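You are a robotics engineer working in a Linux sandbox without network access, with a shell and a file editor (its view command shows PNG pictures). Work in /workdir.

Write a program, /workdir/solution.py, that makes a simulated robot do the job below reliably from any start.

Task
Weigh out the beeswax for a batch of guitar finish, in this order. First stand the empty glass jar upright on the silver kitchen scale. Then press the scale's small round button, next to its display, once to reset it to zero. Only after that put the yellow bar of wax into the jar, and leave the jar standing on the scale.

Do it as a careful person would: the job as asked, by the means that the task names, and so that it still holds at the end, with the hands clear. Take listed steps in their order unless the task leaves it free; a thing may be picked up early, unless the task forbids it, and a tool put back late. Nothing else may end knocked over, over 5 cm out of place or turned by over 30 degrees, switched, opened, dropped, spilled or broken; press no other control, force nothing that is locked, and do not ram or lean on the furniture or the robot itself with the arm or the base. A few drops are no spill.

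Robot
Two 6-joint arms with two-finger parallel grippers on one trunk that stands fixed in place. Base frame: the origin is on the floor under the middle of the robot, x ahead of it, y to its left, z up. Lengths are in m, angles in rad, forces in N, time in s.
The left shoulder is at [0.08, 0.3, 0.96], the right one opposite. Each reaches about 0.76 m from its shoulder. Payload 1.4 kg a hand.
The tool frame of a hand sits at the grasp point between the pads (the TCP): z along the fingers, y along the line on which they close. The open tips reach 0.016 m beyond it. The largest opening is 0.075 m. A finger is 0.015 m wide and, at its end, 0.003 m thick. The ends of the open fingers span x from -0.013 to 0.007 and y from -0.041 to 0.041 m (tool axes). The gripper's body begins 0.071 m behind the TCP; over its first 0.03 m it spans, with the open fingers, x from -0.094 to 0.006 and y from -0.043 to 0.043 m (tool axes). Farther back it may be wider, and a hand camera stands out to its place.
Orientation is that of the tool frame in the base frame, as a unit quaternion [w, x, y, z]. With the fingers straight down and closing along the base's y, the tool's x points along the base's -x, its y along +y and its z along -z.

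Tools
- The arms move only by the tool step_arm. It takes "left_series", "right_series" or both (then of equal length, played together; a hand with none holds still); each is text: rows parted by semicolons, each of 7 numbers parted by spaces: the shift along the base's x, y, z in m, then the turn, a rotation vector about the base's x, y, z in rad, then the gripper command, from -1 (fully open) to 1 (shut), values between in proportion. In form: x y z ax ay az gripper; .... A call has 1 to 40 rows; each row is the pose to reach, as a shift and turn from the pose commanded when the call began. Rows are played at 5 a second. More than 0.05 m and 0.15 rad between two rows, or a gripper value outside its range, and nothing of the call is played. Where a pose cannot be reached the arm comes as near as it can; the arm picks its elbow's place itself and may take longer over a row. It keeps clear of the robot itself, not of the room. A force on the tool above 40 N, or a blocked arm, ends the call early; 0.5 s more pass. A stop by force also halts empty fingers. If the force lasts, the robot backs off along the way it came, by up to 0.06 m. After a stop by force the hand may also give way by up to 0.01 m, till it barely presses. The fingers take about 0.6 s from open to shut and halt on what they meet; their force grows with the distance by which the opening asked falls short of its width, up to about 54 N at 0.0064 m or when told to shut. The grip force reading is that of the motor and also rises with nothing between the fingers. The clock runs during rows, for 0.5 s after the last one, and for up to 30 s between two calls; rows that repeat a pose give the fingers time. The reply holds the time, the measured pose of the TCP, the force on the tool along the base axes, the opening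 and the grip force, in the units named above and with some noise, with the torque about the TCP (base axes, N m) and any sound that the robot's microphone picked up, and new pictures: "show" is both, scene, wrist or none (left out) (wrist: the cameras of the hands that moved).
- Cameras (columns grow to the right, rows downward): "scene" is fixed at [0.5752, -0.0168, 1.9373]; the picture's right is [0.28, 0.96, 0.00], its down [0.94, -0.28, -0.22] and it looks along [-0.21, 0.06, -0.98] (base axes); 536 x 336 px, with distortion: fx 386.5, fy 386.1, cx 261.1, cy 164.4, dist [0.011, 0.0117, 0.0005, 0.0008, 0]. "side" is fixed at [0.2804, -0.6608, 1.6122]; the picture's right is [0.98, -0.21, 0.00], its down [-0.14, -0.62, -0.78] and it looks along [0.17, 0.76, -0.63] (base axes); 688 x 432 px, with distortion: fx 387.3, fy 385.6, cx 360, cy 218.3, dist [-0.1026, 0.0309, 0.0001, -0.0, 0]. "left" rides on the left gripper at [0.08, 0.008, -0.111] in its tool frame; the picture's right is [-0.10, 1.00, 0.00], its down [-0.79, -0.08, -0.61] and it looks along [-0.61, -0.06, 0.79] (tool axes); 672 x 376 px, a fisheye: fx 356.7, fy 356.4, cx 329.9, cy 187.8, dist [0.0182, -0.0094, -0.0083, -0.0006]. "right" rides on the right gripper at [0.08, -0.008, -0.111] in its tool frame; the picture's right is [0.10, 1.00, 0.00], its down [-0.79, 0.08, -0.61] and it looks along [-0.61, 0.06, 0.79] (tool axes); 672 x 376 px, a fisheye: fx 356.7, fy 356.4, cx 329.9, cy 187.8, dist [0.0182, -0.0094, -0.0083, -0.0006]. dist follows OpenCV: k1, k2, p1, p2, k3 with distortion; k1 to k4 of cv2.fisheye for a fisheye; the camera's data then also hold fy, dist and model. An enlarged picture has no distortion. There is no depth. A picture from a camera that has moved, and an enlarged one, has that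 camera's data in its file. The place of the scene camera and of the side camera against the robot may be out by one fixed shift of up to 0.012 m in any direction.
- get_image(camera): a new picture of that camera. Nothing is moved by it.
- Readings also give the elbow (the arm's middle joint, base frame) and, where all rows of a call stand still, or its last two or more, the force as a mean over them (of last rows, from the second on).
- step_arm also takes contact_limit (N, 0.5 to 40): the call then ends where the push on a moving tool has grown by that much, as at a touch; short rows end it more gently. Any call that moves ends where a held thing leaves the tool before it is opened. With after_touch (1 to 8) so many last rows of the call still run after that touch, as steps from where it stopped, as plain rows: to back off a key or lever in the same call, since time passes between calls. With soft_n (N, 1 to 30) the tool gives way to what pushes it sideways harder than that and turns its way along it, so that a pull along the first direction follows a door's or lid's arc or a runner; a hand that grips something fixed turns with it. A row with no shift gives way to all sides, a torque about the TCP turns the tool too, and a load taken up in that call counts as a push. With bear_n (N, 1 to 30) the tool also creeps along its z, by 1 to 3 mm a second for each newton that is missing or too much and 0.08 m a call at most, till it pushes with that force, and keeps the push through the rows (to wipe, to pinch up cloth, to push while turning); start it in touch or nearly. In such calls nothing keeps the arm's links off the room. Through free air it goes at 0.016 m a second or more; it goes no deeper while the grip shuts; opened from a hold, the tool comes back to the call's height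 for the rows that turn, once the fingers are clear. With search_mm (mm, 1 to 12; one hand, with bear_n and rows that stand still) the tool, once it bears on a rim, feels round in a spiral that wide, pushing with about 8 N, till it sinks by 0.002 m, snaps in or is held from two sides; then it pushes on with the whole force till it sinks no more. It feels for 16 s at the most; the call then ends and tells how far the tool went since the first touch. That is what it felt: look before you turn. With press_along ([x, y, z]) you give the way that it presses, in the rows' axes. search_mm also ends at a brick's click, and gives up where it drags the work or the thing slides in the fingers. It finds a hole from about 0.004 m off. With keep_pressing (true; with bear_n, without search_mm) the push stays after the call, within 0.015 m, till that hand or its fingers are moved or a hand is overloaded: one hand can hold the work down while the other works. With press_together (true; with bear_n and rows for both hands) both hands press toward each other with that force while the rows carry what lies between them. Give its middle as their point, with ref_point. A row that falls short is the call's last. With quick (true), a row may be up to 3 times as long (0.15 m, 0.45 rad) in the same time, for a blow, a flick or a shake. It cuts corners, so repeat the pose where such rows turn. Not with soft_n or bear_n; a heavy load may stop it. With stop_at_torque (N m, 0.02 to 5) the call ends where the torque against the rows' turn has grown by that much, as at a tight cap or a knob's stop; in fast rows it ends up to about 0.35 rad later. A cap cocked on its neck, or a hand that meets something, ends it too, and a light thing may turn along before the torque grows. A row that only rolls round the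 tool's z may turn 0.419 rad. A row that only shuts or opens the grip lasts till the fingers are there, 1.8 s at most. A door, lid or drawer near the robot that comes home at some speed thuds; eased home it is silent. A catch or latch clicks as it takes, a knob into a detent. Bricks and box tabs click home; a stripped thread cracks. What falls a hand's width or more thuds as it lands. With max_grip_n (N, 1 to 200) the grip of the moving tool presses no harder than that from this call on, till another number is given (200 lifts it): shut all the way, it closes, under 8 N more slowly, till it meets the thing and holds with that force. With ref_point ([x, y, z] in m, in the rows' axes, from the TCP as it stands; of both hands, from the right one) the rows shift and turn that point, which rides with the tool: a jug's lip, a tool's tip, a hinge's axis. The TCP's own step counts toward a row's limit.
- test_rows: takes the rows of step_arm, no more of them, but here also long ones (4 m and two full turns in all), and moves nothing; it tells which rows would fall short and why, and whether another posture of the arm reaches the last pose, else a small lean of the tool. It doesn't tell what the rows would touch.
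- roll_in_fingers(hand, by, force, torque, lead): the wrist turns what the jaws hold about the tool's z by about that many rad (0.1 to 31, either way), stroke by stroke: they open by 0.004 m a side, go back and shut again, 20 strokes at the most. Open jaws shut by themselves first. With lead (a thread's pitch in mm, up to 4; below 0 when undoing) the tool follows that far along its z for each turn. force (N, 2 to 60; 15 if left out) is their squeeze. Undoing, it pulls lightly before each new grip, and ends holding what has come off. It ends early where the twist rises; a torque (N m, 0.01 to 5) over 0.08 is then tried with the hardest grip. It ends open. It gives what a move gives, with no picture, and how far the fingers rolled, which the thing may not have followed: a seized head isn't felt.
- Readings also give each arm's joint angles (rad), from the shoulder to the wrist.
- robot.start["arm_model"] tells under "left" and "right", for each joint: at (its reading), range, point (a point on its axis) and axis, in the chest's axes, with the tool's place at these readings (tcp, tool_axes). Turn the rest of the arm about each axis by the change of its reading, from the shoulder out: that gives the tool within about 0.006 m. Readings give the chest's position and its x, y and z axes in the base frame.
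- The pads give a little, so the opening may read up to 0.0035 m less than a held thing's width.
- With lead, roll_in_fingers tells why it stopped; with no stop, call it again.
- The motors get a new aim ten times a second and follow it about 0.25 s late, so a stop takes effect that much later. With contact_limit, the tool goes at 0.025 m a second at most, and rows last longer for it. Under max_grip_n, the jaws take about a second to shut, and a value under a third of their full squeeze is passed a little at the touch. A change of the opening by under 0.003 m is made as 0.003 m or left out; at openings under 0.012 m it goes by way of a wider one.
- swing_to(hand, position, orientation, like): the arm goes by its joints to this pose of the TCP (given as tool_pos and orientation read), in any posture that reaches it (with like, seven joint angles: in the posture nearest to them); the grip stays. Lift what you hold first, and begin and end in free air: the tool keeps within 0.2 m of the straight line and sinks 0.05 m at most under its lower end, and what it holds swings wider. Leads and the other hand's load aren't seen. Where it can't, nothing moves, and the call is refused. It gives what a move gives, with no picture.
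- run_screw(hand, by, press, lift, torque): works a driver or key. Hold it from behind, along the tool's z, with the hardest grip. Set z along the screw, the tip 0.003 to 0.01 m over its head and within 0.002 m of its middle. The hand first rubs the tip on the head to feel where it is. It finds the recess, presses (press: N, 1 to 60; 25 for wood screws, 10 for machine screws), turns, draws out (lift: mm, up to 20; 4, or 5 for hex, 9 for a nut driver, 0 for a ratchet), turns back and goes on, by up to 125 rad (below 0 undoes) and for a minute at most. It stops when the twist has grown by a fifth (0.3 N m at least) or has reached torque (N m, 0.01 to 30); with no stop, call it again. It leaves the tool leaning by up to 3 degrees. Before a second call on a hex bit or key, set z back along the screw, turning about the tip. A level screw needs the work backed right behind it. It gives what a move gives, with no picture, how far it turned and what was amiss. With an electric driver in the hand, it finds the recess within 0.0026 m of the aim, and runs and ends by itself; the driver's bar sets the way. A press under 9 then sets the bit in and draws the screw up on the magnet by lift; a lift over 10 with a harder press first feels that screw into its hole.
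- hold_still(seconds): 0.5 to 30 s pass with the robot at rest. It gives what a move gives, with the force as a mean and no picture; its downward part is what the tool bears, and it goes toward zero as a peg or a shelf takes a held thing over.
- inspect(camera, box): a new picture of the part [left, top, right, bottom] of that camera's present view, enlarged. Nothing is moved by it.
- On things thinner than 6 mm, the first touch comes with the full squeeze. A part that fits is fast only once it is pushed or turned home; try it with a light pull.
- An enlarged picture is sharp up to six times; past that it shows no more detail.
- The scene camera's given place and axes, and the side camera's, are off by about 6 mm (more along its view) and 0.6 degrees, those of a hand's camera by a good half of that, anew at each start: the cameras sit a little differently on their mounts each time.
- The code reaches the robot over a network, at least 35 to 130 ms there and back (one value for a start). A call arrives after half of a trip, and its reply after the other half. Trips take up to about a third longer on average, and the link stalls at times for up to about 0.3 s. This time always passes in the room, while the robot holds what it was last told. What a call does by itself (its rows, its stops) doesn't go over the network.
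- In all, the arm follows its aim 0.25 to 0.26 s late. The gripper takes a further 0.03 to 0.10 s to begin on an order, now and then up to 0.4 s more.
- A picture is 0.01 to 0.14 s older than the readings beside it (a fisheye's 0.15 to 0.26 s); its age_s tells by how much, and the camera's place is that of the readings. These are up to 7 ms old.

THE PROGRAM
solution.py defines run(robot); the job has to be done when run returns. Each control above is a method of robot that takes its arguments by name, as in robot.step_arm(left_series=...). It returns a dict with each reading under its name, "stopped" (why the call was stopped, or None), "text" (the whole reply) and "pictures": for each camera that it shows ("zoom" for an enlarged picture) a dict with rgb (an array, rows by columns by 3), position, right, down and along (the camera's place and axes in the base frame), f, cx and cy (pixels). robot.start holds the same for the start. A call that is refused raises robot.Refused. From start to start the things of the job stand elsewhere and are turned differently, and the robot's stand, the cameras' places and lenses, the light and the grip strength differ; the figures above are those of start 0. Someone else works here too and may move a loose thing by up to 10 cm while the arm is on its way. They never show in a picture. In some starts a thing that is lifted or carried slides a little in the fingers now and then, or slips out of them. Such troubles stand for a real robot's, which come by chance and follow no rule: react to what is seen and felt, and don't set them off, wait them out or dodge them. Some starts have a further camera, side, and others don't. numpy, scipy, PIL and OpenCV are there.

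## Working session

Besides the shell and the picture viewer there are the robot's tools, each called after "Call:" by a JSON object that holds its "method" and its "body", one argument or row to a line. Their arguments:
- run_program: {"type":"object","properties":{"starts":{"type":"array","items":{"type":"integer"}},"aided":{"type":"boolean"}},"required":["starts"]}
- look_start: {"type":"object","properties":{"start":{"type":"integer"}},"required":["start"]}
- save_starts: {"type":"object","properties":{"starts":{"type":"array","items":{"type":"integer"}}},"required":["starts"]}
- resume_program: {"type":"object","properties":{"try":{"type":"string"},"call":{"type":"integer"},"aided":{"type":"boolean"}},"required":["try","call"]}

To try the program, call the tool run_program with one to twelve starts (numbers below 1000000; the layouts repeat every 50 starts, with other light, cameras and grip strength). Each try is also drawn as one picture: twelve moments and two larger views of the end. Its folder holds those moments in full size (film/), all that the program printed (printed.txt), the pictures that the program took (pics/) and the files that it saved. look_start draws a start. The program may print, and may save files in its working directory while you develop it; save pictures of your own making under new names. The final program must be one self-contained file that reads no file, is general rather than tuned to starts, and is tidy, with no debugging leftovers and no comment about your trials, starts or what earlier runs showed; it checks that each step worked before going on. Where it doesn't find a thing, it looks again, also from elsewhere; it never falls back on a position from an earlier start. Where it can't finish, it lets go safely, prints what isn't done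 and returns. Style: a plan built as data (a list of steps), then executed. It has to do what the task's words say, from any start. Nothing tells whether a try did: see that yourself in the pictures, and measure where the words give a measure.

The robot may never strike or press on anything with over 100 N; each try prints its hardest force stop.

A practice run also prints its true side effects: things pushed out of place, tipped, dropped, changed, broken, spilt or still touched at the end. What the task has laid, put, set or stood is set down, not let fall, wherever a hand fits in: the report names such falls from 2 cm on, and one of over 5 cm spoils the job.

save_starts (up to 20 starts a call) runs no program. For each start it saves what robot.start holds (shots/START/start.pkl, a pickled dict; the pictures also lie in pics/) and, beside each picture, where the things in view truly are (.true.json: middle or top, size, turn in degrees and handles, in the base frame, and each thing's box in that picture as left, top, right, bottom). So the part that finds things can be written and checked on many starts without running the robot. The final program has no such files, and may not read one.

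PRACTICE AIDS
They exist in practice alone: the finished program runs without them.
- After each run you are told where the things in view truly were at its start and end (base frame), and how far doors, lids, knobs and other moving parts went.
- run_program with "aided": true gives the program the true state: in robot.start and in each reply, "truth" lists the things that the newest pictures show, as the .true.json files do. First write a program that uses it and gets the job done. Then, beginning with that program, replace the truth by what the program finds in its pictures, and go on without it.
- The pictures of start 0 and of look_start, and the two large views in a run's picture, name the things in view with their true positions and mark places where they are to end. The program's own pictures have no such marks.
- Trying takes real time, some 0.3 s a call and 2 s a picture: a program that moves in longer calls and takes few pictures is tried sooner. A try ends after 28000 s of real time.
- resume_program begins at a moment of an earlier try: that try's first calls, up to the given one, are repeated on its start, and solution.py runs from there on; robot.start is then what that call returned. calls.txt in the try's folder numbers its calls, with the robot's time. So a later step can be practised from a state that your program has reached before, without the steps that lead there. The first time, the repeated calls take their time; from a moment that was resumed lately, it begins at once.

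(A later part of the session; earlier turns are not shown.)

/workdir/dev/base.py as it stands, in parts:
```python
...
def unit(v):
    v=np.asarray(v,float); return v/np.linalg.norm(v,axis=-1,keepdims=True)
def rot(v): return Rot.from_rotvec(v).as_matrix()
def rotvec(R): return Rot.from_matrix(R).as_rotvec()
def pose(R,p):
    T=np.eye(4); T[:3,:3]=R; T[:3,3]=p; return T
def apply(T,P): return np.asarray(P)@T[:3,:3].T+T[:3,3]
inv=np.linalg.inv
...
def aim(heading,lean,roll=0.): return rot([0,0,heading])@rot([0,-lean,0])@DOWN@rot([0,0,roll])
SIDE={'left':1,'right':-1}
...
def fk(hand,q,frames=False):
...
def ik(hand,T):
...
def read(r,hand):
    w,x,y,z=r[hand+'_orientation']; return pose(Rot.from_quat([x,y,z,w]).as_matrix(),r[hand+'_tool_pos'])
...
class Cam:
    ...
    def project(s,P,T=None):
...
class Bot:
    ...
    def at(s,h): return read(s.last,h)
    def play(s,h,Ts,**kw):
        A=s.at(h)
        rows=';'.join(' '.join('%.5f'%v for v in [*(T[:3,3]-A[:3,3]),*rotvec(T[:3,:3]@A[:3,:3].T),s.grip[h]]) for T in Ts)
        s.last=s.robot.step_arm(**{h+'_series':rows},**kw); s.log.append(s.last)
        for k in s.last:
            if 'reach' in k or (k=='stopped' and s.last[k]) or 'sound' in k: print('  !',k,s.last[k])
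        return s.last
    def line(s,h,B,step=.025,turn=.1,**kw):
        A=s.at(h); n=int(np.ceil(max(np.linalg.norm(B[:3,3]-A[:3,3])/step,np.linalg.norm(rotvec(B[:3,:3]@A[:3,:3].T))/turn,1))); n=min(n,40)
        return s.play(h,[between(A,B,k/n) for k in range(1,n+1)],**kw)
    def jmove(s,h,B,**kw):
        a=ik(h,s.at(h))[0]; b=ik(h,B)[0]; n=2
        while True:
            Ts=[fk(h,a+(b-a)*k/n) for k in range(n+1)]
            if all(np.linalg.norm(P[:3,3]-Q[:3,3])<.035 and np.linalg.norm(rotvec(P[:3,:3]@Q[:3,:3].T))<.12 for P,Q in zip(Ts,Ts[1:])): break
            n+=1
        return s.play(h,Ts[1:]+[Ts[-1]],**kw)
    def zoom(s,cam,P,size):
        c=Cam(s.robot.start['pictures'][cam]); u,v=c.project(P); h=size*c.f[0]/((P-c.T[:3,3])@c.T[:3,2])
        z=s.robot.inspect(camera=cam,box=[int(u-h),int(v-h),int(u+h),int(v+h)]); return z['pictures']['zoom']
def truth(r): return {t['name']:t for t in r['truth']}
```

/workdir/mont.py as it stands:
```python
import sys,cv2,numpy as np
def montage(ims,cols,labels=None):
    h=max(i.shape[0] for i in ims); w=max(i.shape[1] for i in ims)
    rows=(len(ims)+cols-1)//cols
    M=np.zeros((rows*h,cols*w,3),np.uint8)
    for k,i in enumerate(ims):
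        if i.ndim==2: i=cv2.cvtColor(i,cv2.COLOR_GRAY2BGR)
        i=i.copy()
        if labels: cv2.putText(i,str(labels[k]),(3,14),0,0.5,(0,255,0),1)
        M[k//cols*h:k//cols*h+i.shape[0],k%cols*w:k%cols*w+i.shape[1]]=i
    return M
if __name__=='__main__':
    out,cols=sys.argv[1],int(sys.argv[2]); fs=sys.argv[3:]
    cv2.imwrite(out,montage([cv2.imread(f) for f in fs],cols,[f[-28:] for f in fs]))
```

View /workdir/view/a.png

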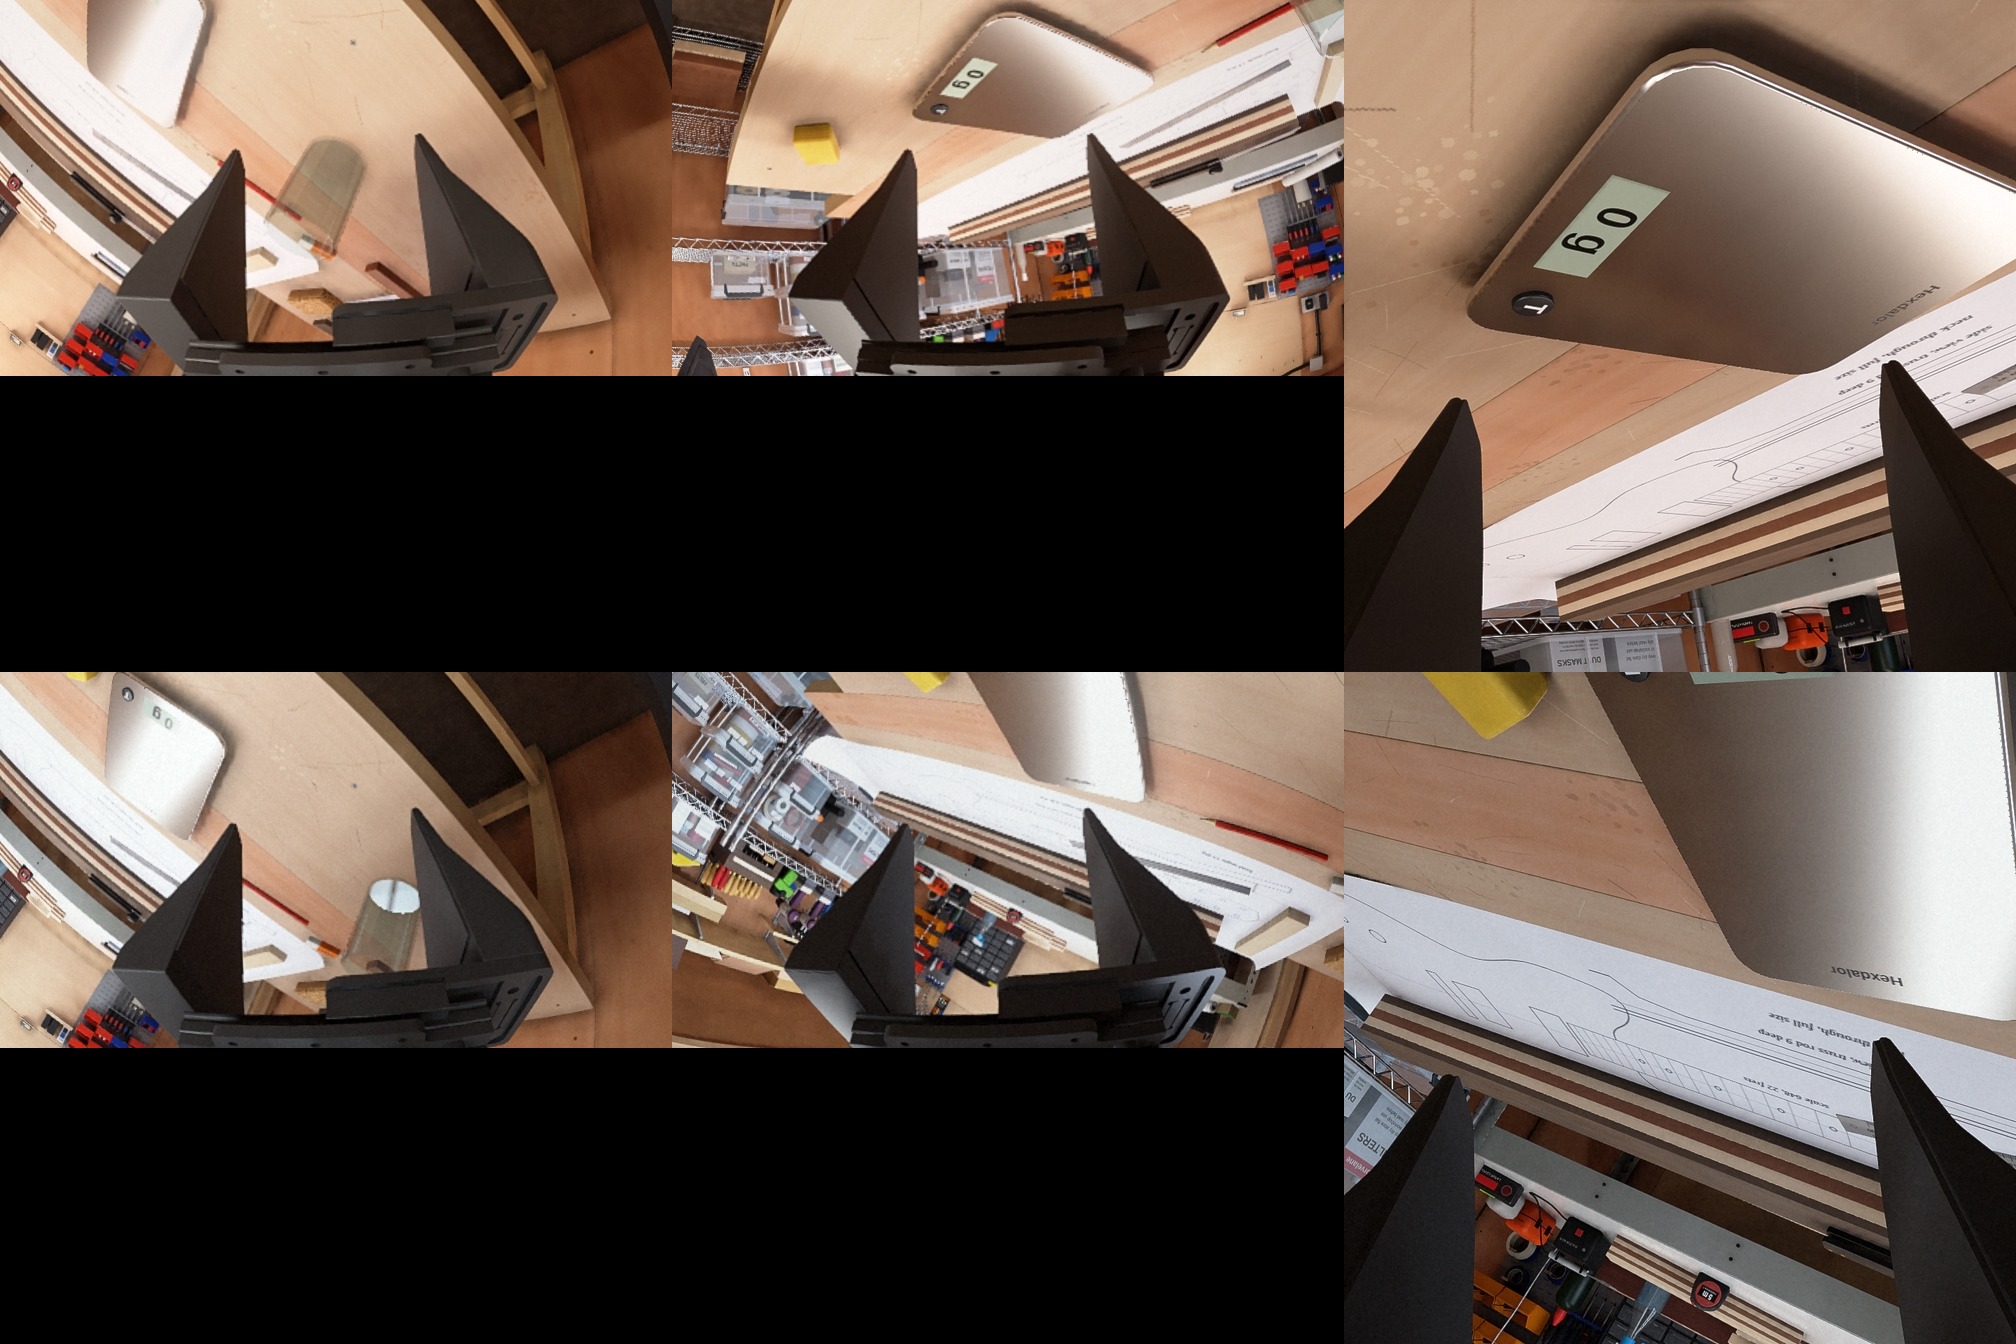

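```bash
cd /workdir/dev; cat >> base.py <<'E'
def rays(c,uv):
    uv=np.asarray(uv,float).reshape(-1,2); xy=(uv-c.c)/c.f
    if c.model=='fisheye':
        r=np.maximum(np.linalg.norm(xy,axis=1),1e-9); t=r.copy(); k=c.k
        for _ in range(8): t2=t*t; t=r/(1+t2*(k[0]+t2*(k[1]+t2*(k[2]+t2*k[3]))))
        return np.column_stack([xy*(np.sin(t)/r)[:,None],np.cos(t)])
    if c.k is not None: xy=cv2.undistortPoints(xy[:,None],np.eye(3),np.array(c.k))[:,0]
    return unit(np.column_stack([xy,np.ones(len(xy))]))
E
cat > ba.py <<'E'
from base import *
import sys,itertools
from scipy.optimize import least_squares
from scipy.sparse import lil_matrix,coo_matrix
from scipy.sparse.csgraph import connected_components
n=int(sys.argv[1])
zs,out=pickle.load(open(f'../runs/005_start{n}/log.pkl','rb'))
cams=[Cam(r['pictures'][h]) for h,T,r in out]
sift=cv2.SIFT_create(1500,contrastThreshold=.02); F=[]
mask={h:cv2.erode((np.median([c.rgb.max(2) for c,o in zip(cams,out) if o[0]==h],0)>110).astype(np.uint8),np.ones((9,9))) for h in SIDE}
for c,o in zip(cams,out):
    k,d=sift.detectAndCompute(cv2.cvtColor(c.rgb,cv2.COLOR_RGB2GRAY),mask[o[0]]); F.append((rays(c,np.array([p.pt for p in k])-.25),np.sqrt(d/d.sum(1,keepdims=True))))
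off=np.cumsum([0]+[len(f[0]) for f in F]); E=[]
bf=cv2.BFMatcher()
for i,j in itertools.combinations(range(len(cams)),2):
    m=np.array([(a.queryIdx,a.trainIdx) for a,b in bf.knnMatch(F[i][1],F[j][1],2) if a.distance<.72*b.distance])
    if len(m)<20: continue
    a,b=F[i][0][m[:,0]],F[j][0][m[:,1]]
    e,ok=cv2.findEssentialMat(a[:,:2]/a[:,2:],b[:,:2]/b[:,2:],np.eye(3),cv2.RANSAC,.999,.003)
    if ok.sum()>=18: E+=list(m[ok.ravel()>0]+[off[i],off[j]])
E=np.array(E); nc,lab=connected_components(coo_matrix((np.ones(len(E)),E.T),shape=(off[-1],)*2),directed=False)
ci=np.searchsorted(off,np.arange(off[-1]),'right')-1; B=np.vstack([f[0] for f in F]); cnt=np.bincount(lab)
sel=cnt[lab]>=3; ci,B=ci[sel],B[sel]; _,pi=np.unique(lab[sel],return_inverse=True); NP=pi.max()+1; NC=len(cams)
R=np.array([Rot.from_matrix(c.T[:3,:3]).as_matrix() for c in cams]); C=np.array([c.T[:3,3] for c in cams]); R0,C0=R.copy(),C.copy()
X=np.zeros((NP,3)); D=np.einsum('nij,nj->ni',R[ci],B); t=np.where(D[:,2]<-.15,(.9-C[ci,2])/D[:,2],1.5); np.add.at(X,pi,C[ci]+D*t[:,None]); X/=np.bincount(pi)[:,None]
e1=unit(np.cross(B,[0,1,0])); e2=np.cross(B,e1); Eb=np.stack([e1,e2],1)*357
def skew(v): return np.cross(np.eye(3),v[:,None])
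for it in range(60):
    d=X[pi]-C[ci]; L=np.linalg.norm(d,axis=1); u=d/L[:,None]; A=np.einsum('nai,nji->naj',Eb,R[ci]); r=np.einsum('naj,nj->na',A,u)
    JX=(A-r[:,:,None]*u[:,None])/L[:,None,None]; JC=np.concatenate([A@skew(u),-JX],2)
    s=max(.6,20*.8**it); w=1/(1+(r**2).sum(1)/s**2)/.3**2
    V=np.zeros((NP,3,3)); np.add.at(V,pi,w[:,None,None]*JX.transpose(0,2,1)@JX); V+=np.eye(3)*300
    U=np.zeros((NC,6,6)); np.add.at(U,ci,w[:,None,None]*JC.transpose(0,2,1)@JC)
    W=np.zeros((NC,NP,6,3)); np.add.at(W,(ci,pi),w[:,None,None]*JC.transpose(0,2,1)@JX)
    gc=np.zeros((NC,6)); np.add.at(gc,ci,w[:,None]*np.einsum('nai,na->ni',JC,r)); gx=np.zeros((NP,3)); np.add.at(gx,pi,w[:,None]*np.einsum('nai,na->ni',JX,r))
    pw=np.array([1/.05**2]*3+[1/.01**2]*3)*max(1,1e4*.6**it); U+=np.diag(pw); gc+=pw*np.hstack([rotvec(R@R0.transpose(0,2,1)),C-C0])
    Vi=inv(V); Y=(W@Vi).transpose(0,2,1,3).reshape(NC*6,-1); Wf=W.transpose(0,2,1,3).reshape(NC*6,-1)
    import scipy.linalg as sl
    dc=-np.linalg.solve(sl.block_diag(*U)-Y@Wf.T,gc.ravel()-Y@gx.ravel()); dx=-(Vi@(gx+(Wf.T@dc).reshape(-1,3))[...,None])[...,0]
    dc=dc.reshape(-1,6); R=rot(dc[:,:3])@R; C+=dc[:,3:]; X+=dx*np.minimum(1,.2/np.linalg.norm(dx,axis=1,keepdims=True))
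print(n,'pts',NP,'obs',len(r),'med res',np.median(np.linalg.norm(r,axis=1)),'min obs',np.sort(np.bincount(ci))[:5])
pickle.dump((R,C,X,np.bincount(ci,minlength=NC),np.bincount(pi)),open(f'ba{n}.pkl','wb'))
E
for n in 4 6 13 21; do python3 ba.py $n; done
cat > em.py <<'E'
from base import *
from scipy.optimize import least_squares
np.set_printoptions(linewidth=200,suppress=True,precision=2)
def torques(h,q):
    def U(q):
        F=fk(h,q,True); return 9.81*(1.47*apply(F[1],[0,0,.13])[2]+.98*apply(F[2],[-.05,0,.12])[2]+.47*apply(F[3],[-.05,0,.055])[2]+.4*apply(F[4],[0,0,.01])[2]+.6*apply(F[5],[0,0,.08])[2])
    return -np.array([(U(q+1e-5*e)-U(q))/1e-5 for e in np.eye(6)])
if __name__=='__main__':
  for n in (4,6,13,21):
    zs,out=pickle.load(open(f'../runs/005_start{n}/log.pkl','rb')); R,C,X,cnt,_=pickle.load(open(f'ba{n}.pkl','rb'))
    for h in SIDE:
        I=[i for i,o in enumerate(out) if o[0]==h and cnt[i]>60]
        Tc=np.array([Cam(out[i][2]['pictures'][h]).T for i in I]); Tt=np.array([read(out[i][2],h) for i in I]); M=(inv(Tt)@Tc).mean(0); M[:3,:3]=Rot.from_matrix(M[:3,:3]).as_matrix()
        Q=[ik(h,T@inv(M))[0] for T in Tc]; tau=np.array([torques(h,q) for q in Q])
        e=np.degrees(rotvec(R[I]@Tc[:,:3,:3].transpose(0,2,1))); et=np.einsum('nji,nj->ni',Tt[:,:3,:3],e)
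        print(n,h,len(I),'raw world',e.mean(0),e.std(0),'tool',et.mean(0),et.std(0),'pos',(C[I]-Tc[:,:3,3]).std(0)*1000)
        for name,use in (('frames',0),('offs',1),('offs+sag',2)):
            def res(x):
                G=pose(rot(x[:3]),x[3:6]); Mx=pose(rot(x[6:9]),x[9:12])@M
                P=np.array([G@fk(h,q+(use>0)*x[13:19]+(use>1)*x[19:25]*t)@Mx for q,t in zip(Q,tau)])
                cm=C[I].mean(0)
                return np.r_[np.degrees(rotvec(R[I]@P[:,:3,:3].transpose(0,2,1))).ravel()/.1,(cm+(C[I]-cm)*(1+x[12])-P[:,:3,3]).ravel()*1000,x/.1]
            s=least_squares(res,np.zeros(25)); r=s.fun; k=3*len(I); x=s.x
            print('    %-9s rot %.2f deg pos %.2f mm'%(name,r[:k].std()*.1,r[k:2*k].std()),'G',np.degrees(x[:3]),'tool',np.degrees(x[6:9]),x[9:12]*1000,'off',np.degrees(x[13:19]),'sag',np.degrees(x[19:25]))
E
python3 em.py
```

```text
4 pts 1575 obs 9448 med res 0.31137742761597753 min obs [19 27 44 58 67]
6 pts 1688 obs 10045 med res 0.3149838862722132 min obs [31 39 43 62 89]
13 pts 1262 obs 7205 med res 0.3486698113476921 min obs [25 44 46 51 52]
21 pts 1279 obs 7604 med res 0.3392520089529131 min obs [34 45 64 85 86]
4 left 21 raw world [-0.8  -1.03  1.15] [0.45 0.34 0.28] tool [-0.39 -1.19 -0.91] [0.71 0.62 0.38] pos [2.35 2.15 2.25]
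    frames    rot 0.28 deg pos 1.13 mm G [-0.35 -0.95  0.91] tool [ 0.17 -0.49 -0.4 ] [-0.45  2.47 -0.99] off [0. 0. 0. 0. 0. 0.] sag [0. 0. 0. 0. 0. 0.]
    offs      rot 0.11 deg pos 0.89 mm G [-0.01 -2.35  0.2 ] tool [ 0.1  -0.45 -0.32] [-1.52  2.49 -2.56] off [-1.    0.03  0.2   0.94 -0.97  0.31] sag [0. 0. 0. 0. 0. 0.]
    offs+sag  rot 0.08 deg pos 0.88 mm G [-0.19 -2.54  0.13] tool [ 0.11 -0.48 -0.33] [-1.45  2.51 -2.18] off [-0.99 -0.2   0.21  0.73 -0.89  0.32] sag [-0.    0.04  0.03  0.27  0.77  0.  ]
4 right 19 raw world [ 0.11  1.05 -2.3 ] [1.06 1.37 0.34] tool [0.8  0.32 2.38] [1.01 1.13 0.92] pos [6.93 3.3  4.47]
    frames    rot 0.54 deg pos 3.08 mm G [-2.01  1.38  0.81] tool [-0.05 -0.84  3.98] [3.57 9.79 2.54] off [0. 0. 0. 0. 0. 0.] sag [0. 0. 0. 0. 0. 0.]
    offs      rot 0.12 deg pos 0.84 mm G [-0.17 -2.48  1.01] tool [ 0.1  -0.07  1.97] [ 2.7   7.14 -0.29] off [0.   0.32 0.3  3.27 0.26 1.99] sag [0. 0. 0. 0. 0. 0.]
    offs+sag  rot 0.08 deg pos 0.83 mm G [ 0.06 -2.86  1.08] tool [ 0.12 -0.11  1.96] [3.11 7.1  0.41] off [-0.06  0.26  0.28  3.02  0.34  1.98] sag [-0.    0.04  0.05  0.26  1.09  0.  ]
6 left 20 raw world [2.15 2.1  0.1 ] [0.82 0.28 0.21] tool [-0.39  1.69  0.21] [2.14 1.04 1.07] pos [3.4  5.75 3.43]
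    frames    rot 0.45 deg pos 2.21 mm G [1.89 2.66 0.6 ] tool [-0.18 -0.46  0.75] [-2.51  0.55  7.72] off [0. 0. 0. 0. 0. 0.] sag [0. 0. 0. 0. 0. 0.]
    offs      rot 0.10 deg pos 1.30 mm G [0.74 0.42 0.34] tool [-0.22 -0.27  0.43] [-4.11  0.27  3.8 ] off [-0.34 -0.13  0.18  2.52 -0.05 -0.43] sag [0. 0. 0. 0. 0. 0.]
    offs+sag  rot 0.08 deg pos 1.29 mm G [0.56 0.21 0.27] tool [-0.21 -0.3   0.42] [-4.03  0.29  4.22] off [-0.35 -0.34  0.24  2.29  0.02 -0.42] sag [-0.    0.04  0.02  0.27  0.68  0.  ]
6 right 21 raw world [ 0.09 -2.2   2.4 ] [0.51 0.61 0.24] tool [-1.01 -1.45 -2.3 ] [1.28 0.74 0.83] pos [2.18 3.58 2.22]
    frames    rot 0.28 deg pos 2.74 mm G [ 0.87 -2.08  0.64] tool [-0.4   0.16 -1.99] [ 1.35  3.2  -7.26] off [0. 0. 0. 0. 0. 0.] sag [0. 0. 0. 0. 0. 0.]
    offs      rot 0.13 deg pos 1.15 mm G [-0.02 -0.24  0.21] tool [-0.4  -0.15 -1.  ] [ 2.99  5.16 -4.69] off [ 0.35  0.96 -0.18 -2.71 -0.17 -0.99] sag [0. 0. 0. 0. 0. 0.]
    offs+sag  rot 0.10 deg pos 1.12 mm G [ 0.15 -0.5   0.26] tool [-0.41 -0.23 -1.01] [ 3.39  5.11 -4.02] off [ 0.3   0.78 -0.   -3.03 -0.1  -1.  ] sag [0.   0.04 0.03 0.3  1.07 0.  ]
13 left 19 raw world [-1.6  -2.61  0.48] [0.45 0.38 0.16] tool [-0.48 -1.86 -0.67] [1.93 1.06 0.99] pos [6.84 5.51 4.34]
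    frames    rot 0.32 deg pos 2.22 mm G [-1.33 -2.81 -0.25] tool [-0.27  0.21 -0.78] [-10.99  -4.58   1.61] off [0. 0. 0. 0. 0. 0.] sag [0. 0. 0. 0. 0. 0.]
    offs      rot 0.11 deg pos 0.85 mm G [ 0.11 -1.4  -0.18] tool [-0.25  0.   -0.51] [-9.32 -4.6   5.49] off [-0.04  0.53  0.4  -2.84 -0.5   0.52] sag [0. 0. 0. 0. 0. 0.]
    offs+sag  rot 0.09 deg pos 0.80 mm G [ 0.06 -1.49 -0.23] tool [-0.26 -0.01 -0.52] [-9.23 -4.54  5.73] off [-0.03  0.17  0.98 -3.4  -0.48  0.53] sag [ 0.    0.04 -0.04  0.46  0.3   0.  ]
13 right 20 raw world [-0.41  2.53 -0.42] [1.61 0.17 0.26] tool [-0.3   1.4   1.07] [1.73 1.4  1.12] pos [2.59 4.08 2.85]
    frames    rot 0.75 deg pos 3.81 mm G [-0.81  3.23  0.69] tool [ 1.11 -0.95  0.87] [ 3.39  0.63 -1.12] off [0. 0. 0. 0. 0. 0.] sag [0. 0. 0. 0. 0. 0.]
    offs      rot 0.10 deg pos 0.95 mm G [-0.62 -1.67  0.07] tool [ 0.31 -0.2   0.34] [ 4.42  1.7  -1.04] off [-0.66  0.64 -0.14  3.71 -1.75  0.34] sag [0. 0. 0. 0. 0. 0.]
    offs+sag  rot 0.07 deg pos 0.88 mm G [-0.55 -1.84  0.14] tool [ 0.33 -0.29  0.36] [ 4.58  1.73 -0.38] off [-0.66  0.43 -0.24  3.42 -1.77  0.36] sag [0.   0.04 0.04 0.38 1.   0.  ]
21 left 21 raw world [-0.46  1.24 -0.26] [0.69 0.3  0.21] tool [ 0.65  0.65 -0.29] [0.89 0.73 0.41] pos [2.29 3.14 1.97]
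    frames    rot 0.44 deg pos 2.11 mm G [-0.51  1.28  0.19] tool [ 0.21 -0.01  0.43] [-0.29  4.1  -0.9 ] off [0. 0. 0. 0. 0. 0.] sag [0. 0. 0. 0. 0. 0.]
    offs      rot 0.11 deg pos 0.83 mm G [ 0.15 -0.89  0.19] tool [0.09 0.16 0.02] [-0.76  3.95 -1.18] off [-0.53  0.44 -0.48  1.7  -1.77 -0.03] sag [0. 0. 0. 0. 0. 0.]
    offs+sag  rot 0.09 deg pos 0.82 mm G [ 0.09 -1.1   0.16] tool [0.11 0.13 0.03] [-0.67  3.96 -0.7 ] off [-0.58  0.28 -0.94  1.43 -1.81 -0.04] sag [0.   0.04 0.1  0.36 0.67 0.  ]
21 right 21 raw world [ 0.45 -1.11  0.65] [0.23 0.44 0.17] tool [-0.1  -1.02 -0.53] [0.62 0.55 0.35] pos [1.8  1.8  1.21]
    frames    rot 0.20 deg pos 1.43 mm G [ 0.87 -0.8   0.2 ] tool [ 0.25 -0.22 -0.72] [-1.83  1.39 -2.13] off [0. 0. 0. 0. 0. 0.] sag [0. 0. 0. 0. 0. 0.]
    offs      rot 0.10 deg pos 0.91 mm G [-0.13 -0.96  0.07] tool [ 0.23 -0.24 -0.22] [-1.62  1.92 -1.26] off [-0.2   0.05  0.5  -0.83 -1.04 -0.21] sag [0. 0. 0. 0. 0. 0.]
    offs+sag  rot 0.08 deg pos 0.92 mm G [-0.05 -1.09  0.11] tool [ 0.27 -0.27 -0.22] [-1.46  1.86 -0.74] off [-0.22 -0.17  0.5  -1.14 -1.03 -0.21] sag [-0.    0.03  0.04  0.27  0.55  0.  ]
```

```bash
cd /workdir/dev; cat > v2.py <<'E'
from base import *
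import sys; sys.path.insert(0,'..')
from mont import montage
ims=[]
for n in (4,6,13,21):
    zs,out=pickle.load(open(f'../runs/005_start{n}/log.pkl','rb'))
    for h in SIDE:
        P=[r['pictures'][h] for hh,T,r in out if hh==h][:10]; r=[r for hh,T,r in out if hh==h][0]
        im=np.percentile([p['rgb'] for p in P],75,axis=0).astype(np.uint8)[...,::-1]
        im=cv2.resize(im[100:260,170:490],None,fx=2,fy=2)
        for u,v in Cam(P[0]).project(apply(read(r,h),[[.005,.039,.016],[.005,-.039,.016]])): cv2.circle(im,(int((u-170)*2),int((v-100)*2)),3,(0,255,0),1)
        ims.append(im)
ims.append(cv2.resize(cv2.imread('../view/b.png')[400:,:],None,fx=1,fy=1))
cv2.imwrite('../view/a.png',montage(ims,3))
E
python3 v2.py
```

```text
(no output)
```

View /workdir/view/a.png

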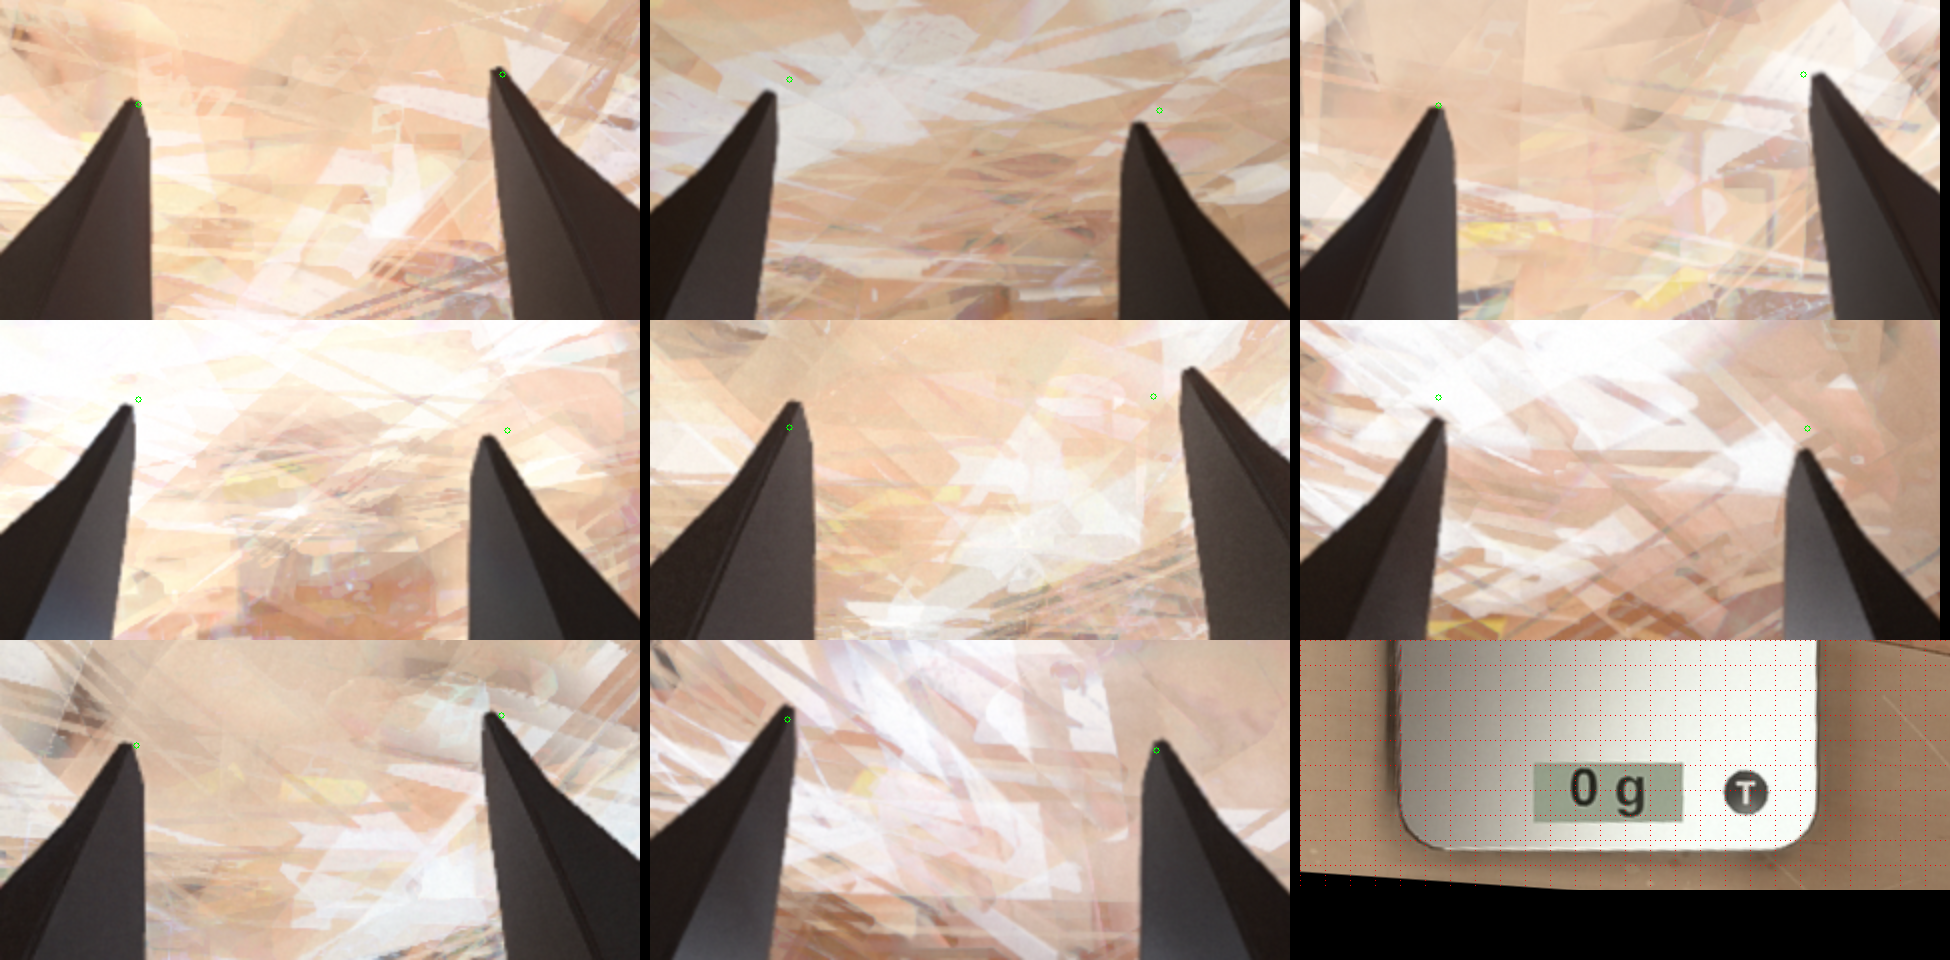

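```bash
cd /workdir/dev; cat > design.py <<'E'
# choose survey postures that best predict the fingertip position in working postures
from base import *
rng=np.random.default_rng(0)
X=pickle.load(open('ba21.pkl','rb')); X=X[2][X[4]>=5]; X=X[rng.permutation(len(X))[:250]]
st=pickle.load(open('../shots/0/start.pkl','rb')); cam={h:Cam(st['pictures'][h]) for h in SIDE}; M={h:inv(read(st,h))@cam[h].T for h in SIDE}
pts=np.array([[0,.04,.016],[0,-.04,.016],[.105,0,-.12],[.09,0,-.1],[-.09,.06,-.05],[-.09,-.06,-.05],[0,.06,-.05],[0,-.06,-.05],[-.11,0,-.14]])
def mk(h,c): s=SIDE[h]; return pose(aim(s*c[3],c[4],s*c[5]),[c[0],s*c[1],c[2]])
C=[]
while len(C)<350:
    c=np.round([rng.uniform(.28,.66),rng.uniform(.17,.4),rng.uniform(1.07,1.22),0,0,0],2); c[3:]=np.round([rng.uniform(-1.1,.6),rng.uniform(.1,1.1),rng.uniform(-1,1)],1)
    T=mk('left',c); P=apply(T,pts)
    if ik('left',T)[1]>.06 and P[:,2].min()>1.055 and P[:,1].min()>.09 and P[:,1].max()<.5: C.append(c)
def camT(h,q,x): return fk(h,q+x[:6])@pose(rot(x[6:9]),x[9:12])@M[h]
def info(c):
    U=np.zeros((24,24)); W=np.zeros((len(X),24,3)); V=np.zeros((len(X),3,3))
    for k,h in enumerate(SIDE):
        q=ik(h,mk(h,c))[0]; T=camT(h,q,np.zeros(12)); uv=cam[h].project(X,T)
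        vis=(uv[:,0]>10)&(uv[:,0]<660)&(uv[:,1]>10)&(uv[:,1]<366)&~((uv[:,1]>170)&(abs(uv[:,0]-335)>85)&(abs(uv[:,0]-335)<200))&~((uv[:,1]>290)&(abs(uv[:,0]-335)<240))
        J=np.zeros((len(X),2,24)); J[...,12*k:12*k+12]=np.stack([(cam[h].project(X,camT(h,q,e*1e-5))-uv)/1e-5 for e in np.eye(12)],-1)
        JX=np.stack([(cam[h].project(X+e*1e-5,T)-uv)/1e-5 for e in np.eye(3)],-1); J[~vis]=0; JX[~vis]=0
        U+=np.einsum('nai,naj->ij',J,J); W+=np.einsum('nai,naj->nij',J,JX); V+=np.einsum('nai,naj->nij',JX,JX)
    return U,W,V
I=[info(c) for c in C]
prior=np.diag(np.tile(1/np.array([.01,.01,.01,.05,.03,.05,.006,.006,.006,.0006,.0006,.0006])**2,2))
G=[]
for k,h in enumerate(SIDE):
    for c in ([.6,0,1.0,-.5,.9,0],[.5,.25,.92,0,.6,0],[.45,.25,.95,1.2,.7,0],[.48,.08,.93,-.5,.5,0]):
        q=ik(h,mk(h,c))[0]; J=np.zeros((3,24)); J[:,12*k:12*k+6]=np.stack([(fk(h,q+e*1e-5)-fk(h,q))[:3,3]/1e-5 for e in np.eye(6)],-1); G.append(J)
G=np.vstack(G)
def cost(S):
    U,W,V=[sum(I[i][k] for i in S) for k in range(3)]
    H=U-np.einsum('nij,nkj->ik',W@inv(V+np.eye(3)*1e-2),W)+prior
    return np.sqrt(np.trace(G@inv(H)@G.T)/8)*1000
S=list(range(10)); print(cost(S))
for rep in range(2):
    for k in range(10):
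        S[k]=min([i for i in range(len(C)) if i==S[k] or i not in S],key=lambda i:cost(S[:k]+[i]+S[k+1:]))
    print(cost(S))
q=ik('left',mk('left',[.3,.3,1.15,0,.7,0]))[0]
while S:
    i=min(S,key=lambda i:abs(ik('left',mk('left',C[i]))[0]-q).sum()); S.remove(i); q=ik('left',mk('left',C[i]))[0]; print(tuple(float(v) for v in C[i]),q.round(2))
E
time python3 design.py
```

```text
0.9332683503354281
0.5419770984698438
0.5408468012956421
(0.33, 0.37, 1.2, 0.2, 0.8, 0.1) [-0.26 -0.22  1.23  1.33  1.53 -0.14]
(0.38, 0.18, 1.1, -0.1, 0.4, -0.3) [0.34 0.16 1.17 1.43 1.66 0.52]
(0.48, 0.27, 1.12, -0.1, 0.5, 0.6) [ 0.13  0.45  0.71  1.47  1.59 -0.57]
(0.54, 0.35, 1.08, -0.9, 1.0, -0.3) [-0.35  0.65  0.75  1.28  0.65 -0.71]
(0.38, 0.38, 1.21, -0.4, 0.9, 0.6) [-0.44 -0.06  1.11  1.4   0.95 -1.21]
(0.54, 0.32, 1.09, -0.7, 1.1, 0.4) [-0.24  0.21  1.48  0.6   0.77 -0.96]
(0.52, 0.22, 1.15, -0.4, 1.0, 0.9) [ 0.19  0.06  1.43  0.66  1.39 -1.02]
(0.28, 0.25, 1.09, -0.3, 1.0, 0.4) [ 0.3  -0.85  2.17  0.82  1.57 -0.4 ]
(0.29, 0.33, 1.13, -0.4, 1.1, 0.3) [-0.57 -0.68  1.96  1.03  0.74 -0.89]
(0.29, 0.22, 1.15, 0.2, 1.0, 0.1) [ 0.74 -0.48  1.72  1.17  2.32  0.54]
real	0m14.352s
user	0m14.421s
sys	0m0.096s
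```

```bash
cd /workdir/dev; python3 -c "
import pickle,numpy as np
for n in (4,6,21):
  X=pickle.load(open(f'ba{n}.pkl','rb'))[2]; X=X[(X[:,0]<1.5)&(X[:,1]>.55)]; print(n,X[np.argsort(-X[:,1])][:8].round(2).tolist())
"; cat > ../solution.py <<'E'
import sys; sys.path.insert(0,'/workdir/dev')
from base import *
SURVEY=[(0.38,0.18,1.1,-0.1,0.4,-0.3),(0.48,0.27,1.12,-0.1,0.5,0.6),(0.54,0.35,1.09,-0.9,1.0,-0.3),(0.38,0.38,1.2,-0.4,0.9,0.6),(0.52,0.22,1.15,-0.4,1.0,0.9),(0.64,0.2,1.08,-0.2,1.05,-0.4),(0.29,0.22,1.15,0.2,1.0,0.1),(0.29,0.33,1.11,-0.4,1.0,0.3)]
def mk(h,c): s=SIDE[h]; return pose(aim(s*c[3],c[4],s*c[5]),[c[0],s*c[1],c[2]])
PARK=(.2,.42,1.08,.7,.35,0)
def run(robot):
    b=Bot(robot); tr=truth(robot.start); out=dict(start=robot.start,survey=[],views=[])
    for h in SIDE:
        T=b.at(h); T[2,3]=max(T[2,3],1.0); b.line(h,T); b.jmove(h,mk(h,PARK))
    O={k:np.array(tr[n]['centre']) for k,n in dict(scale='kitchen scale',jar='brush jar',wax='beeswax bar').items()}
    size=dict(scale=.15,jar=.09,wax=.07)
    for c in('scene','side'):
        if c not in robot.start['pictures']: continue
        r=robot.get_image(camera=c); out['views'].append((c,'all',r,r['pictures'][c]))
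        for k in O: out['views'].append((c,k,r,b.zoom(c,O[k],size[k])))
    for h in SIDE:
        for c in SURVEY:
            b.jmove(h,mk(h,c)); r=b.play(h,[b.at(h)],show='wrist'); out['survey'].append((h,r))
        for k in ('scale','jar' if h=='left' else 'wax'):
            d=O[k]-[.06,.3*SIDE[h],0]; hd=np.arctan2(d[1],d[0]); rad=np.hypot(*d[:2])
            for back in np.arange(.1,.4,.01):
                z={'scale':1.08,'jar':1.06,'wax':.98}[k]
                lean=np.arctan2(back,z-O[k][2])-.35
                T=pose(aim(hd,lean),[*(O[k][:2]-back*unit(d[:2])),z])
                if ik(h,T)[1]>.03: break
            b.jmove(h,T); r=b.play(h,[b.at(h)],show='wrist'); p=r['pictures'][h]; c=Cam(p)
            out['views'].append((h,k+'_all',r,p))
            u,v=c.project(O[k]); w=size[k]*c.f[0]/np.linalg.norm(O[k]-c.T[:3,3])
            z=robot.inspect(camera=h,box=[int(max(0,u-w)),int(max(0,v-w*.8)),int(u+w),int(v+w*.8)]); out['views'].append((h,k,r,z['pictures']['zoom']))
        z=robot.inspect(camera=h,box=[0,0,672,376]); out['views'].append((h,'full',r,z['pictures']['zoom']))
        b.jmove(h,mk(h,SURVEY[-1])); b.jmove(h,mk(h,PARK))
    pickle.dump(out,open('log.pkl','wb'))
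E
```

```text
4 [[1.18, 1.23, 0.69], [1.42, 0.74, 1.31], [1.38, 0.73, 1.29], [1.24, 0.71, 0.87], [0.08, 0.71, 1.11], [0.73, 0.7, 1.29], [0.7, 0.68, 1.26], [0.88, 0.66, 0.93]]
6 [[0.54, 0.72, 0.52], [1.46, 0.72, 1.27], [0.6, 0.7, 0.9], [0.83, 0.7, 0.99], [1.4, 0.69, 1.21], [0.87, 0.68, 0.92], [0.75, 0.68, 1.25], [0.65, 0.68, 0.9]]
21 [[0.42, 0.77, 0.89], [0.95, 0.75, 0.95], [0.44, 0.75, 0.95], [0.41, 0.75, -0.01], [0.43, 0.74, 0.36], [0.44, 0.74, 0.95], [0.72, 0.73, 0.24], [1.0, 0.73, 1.23]]
```

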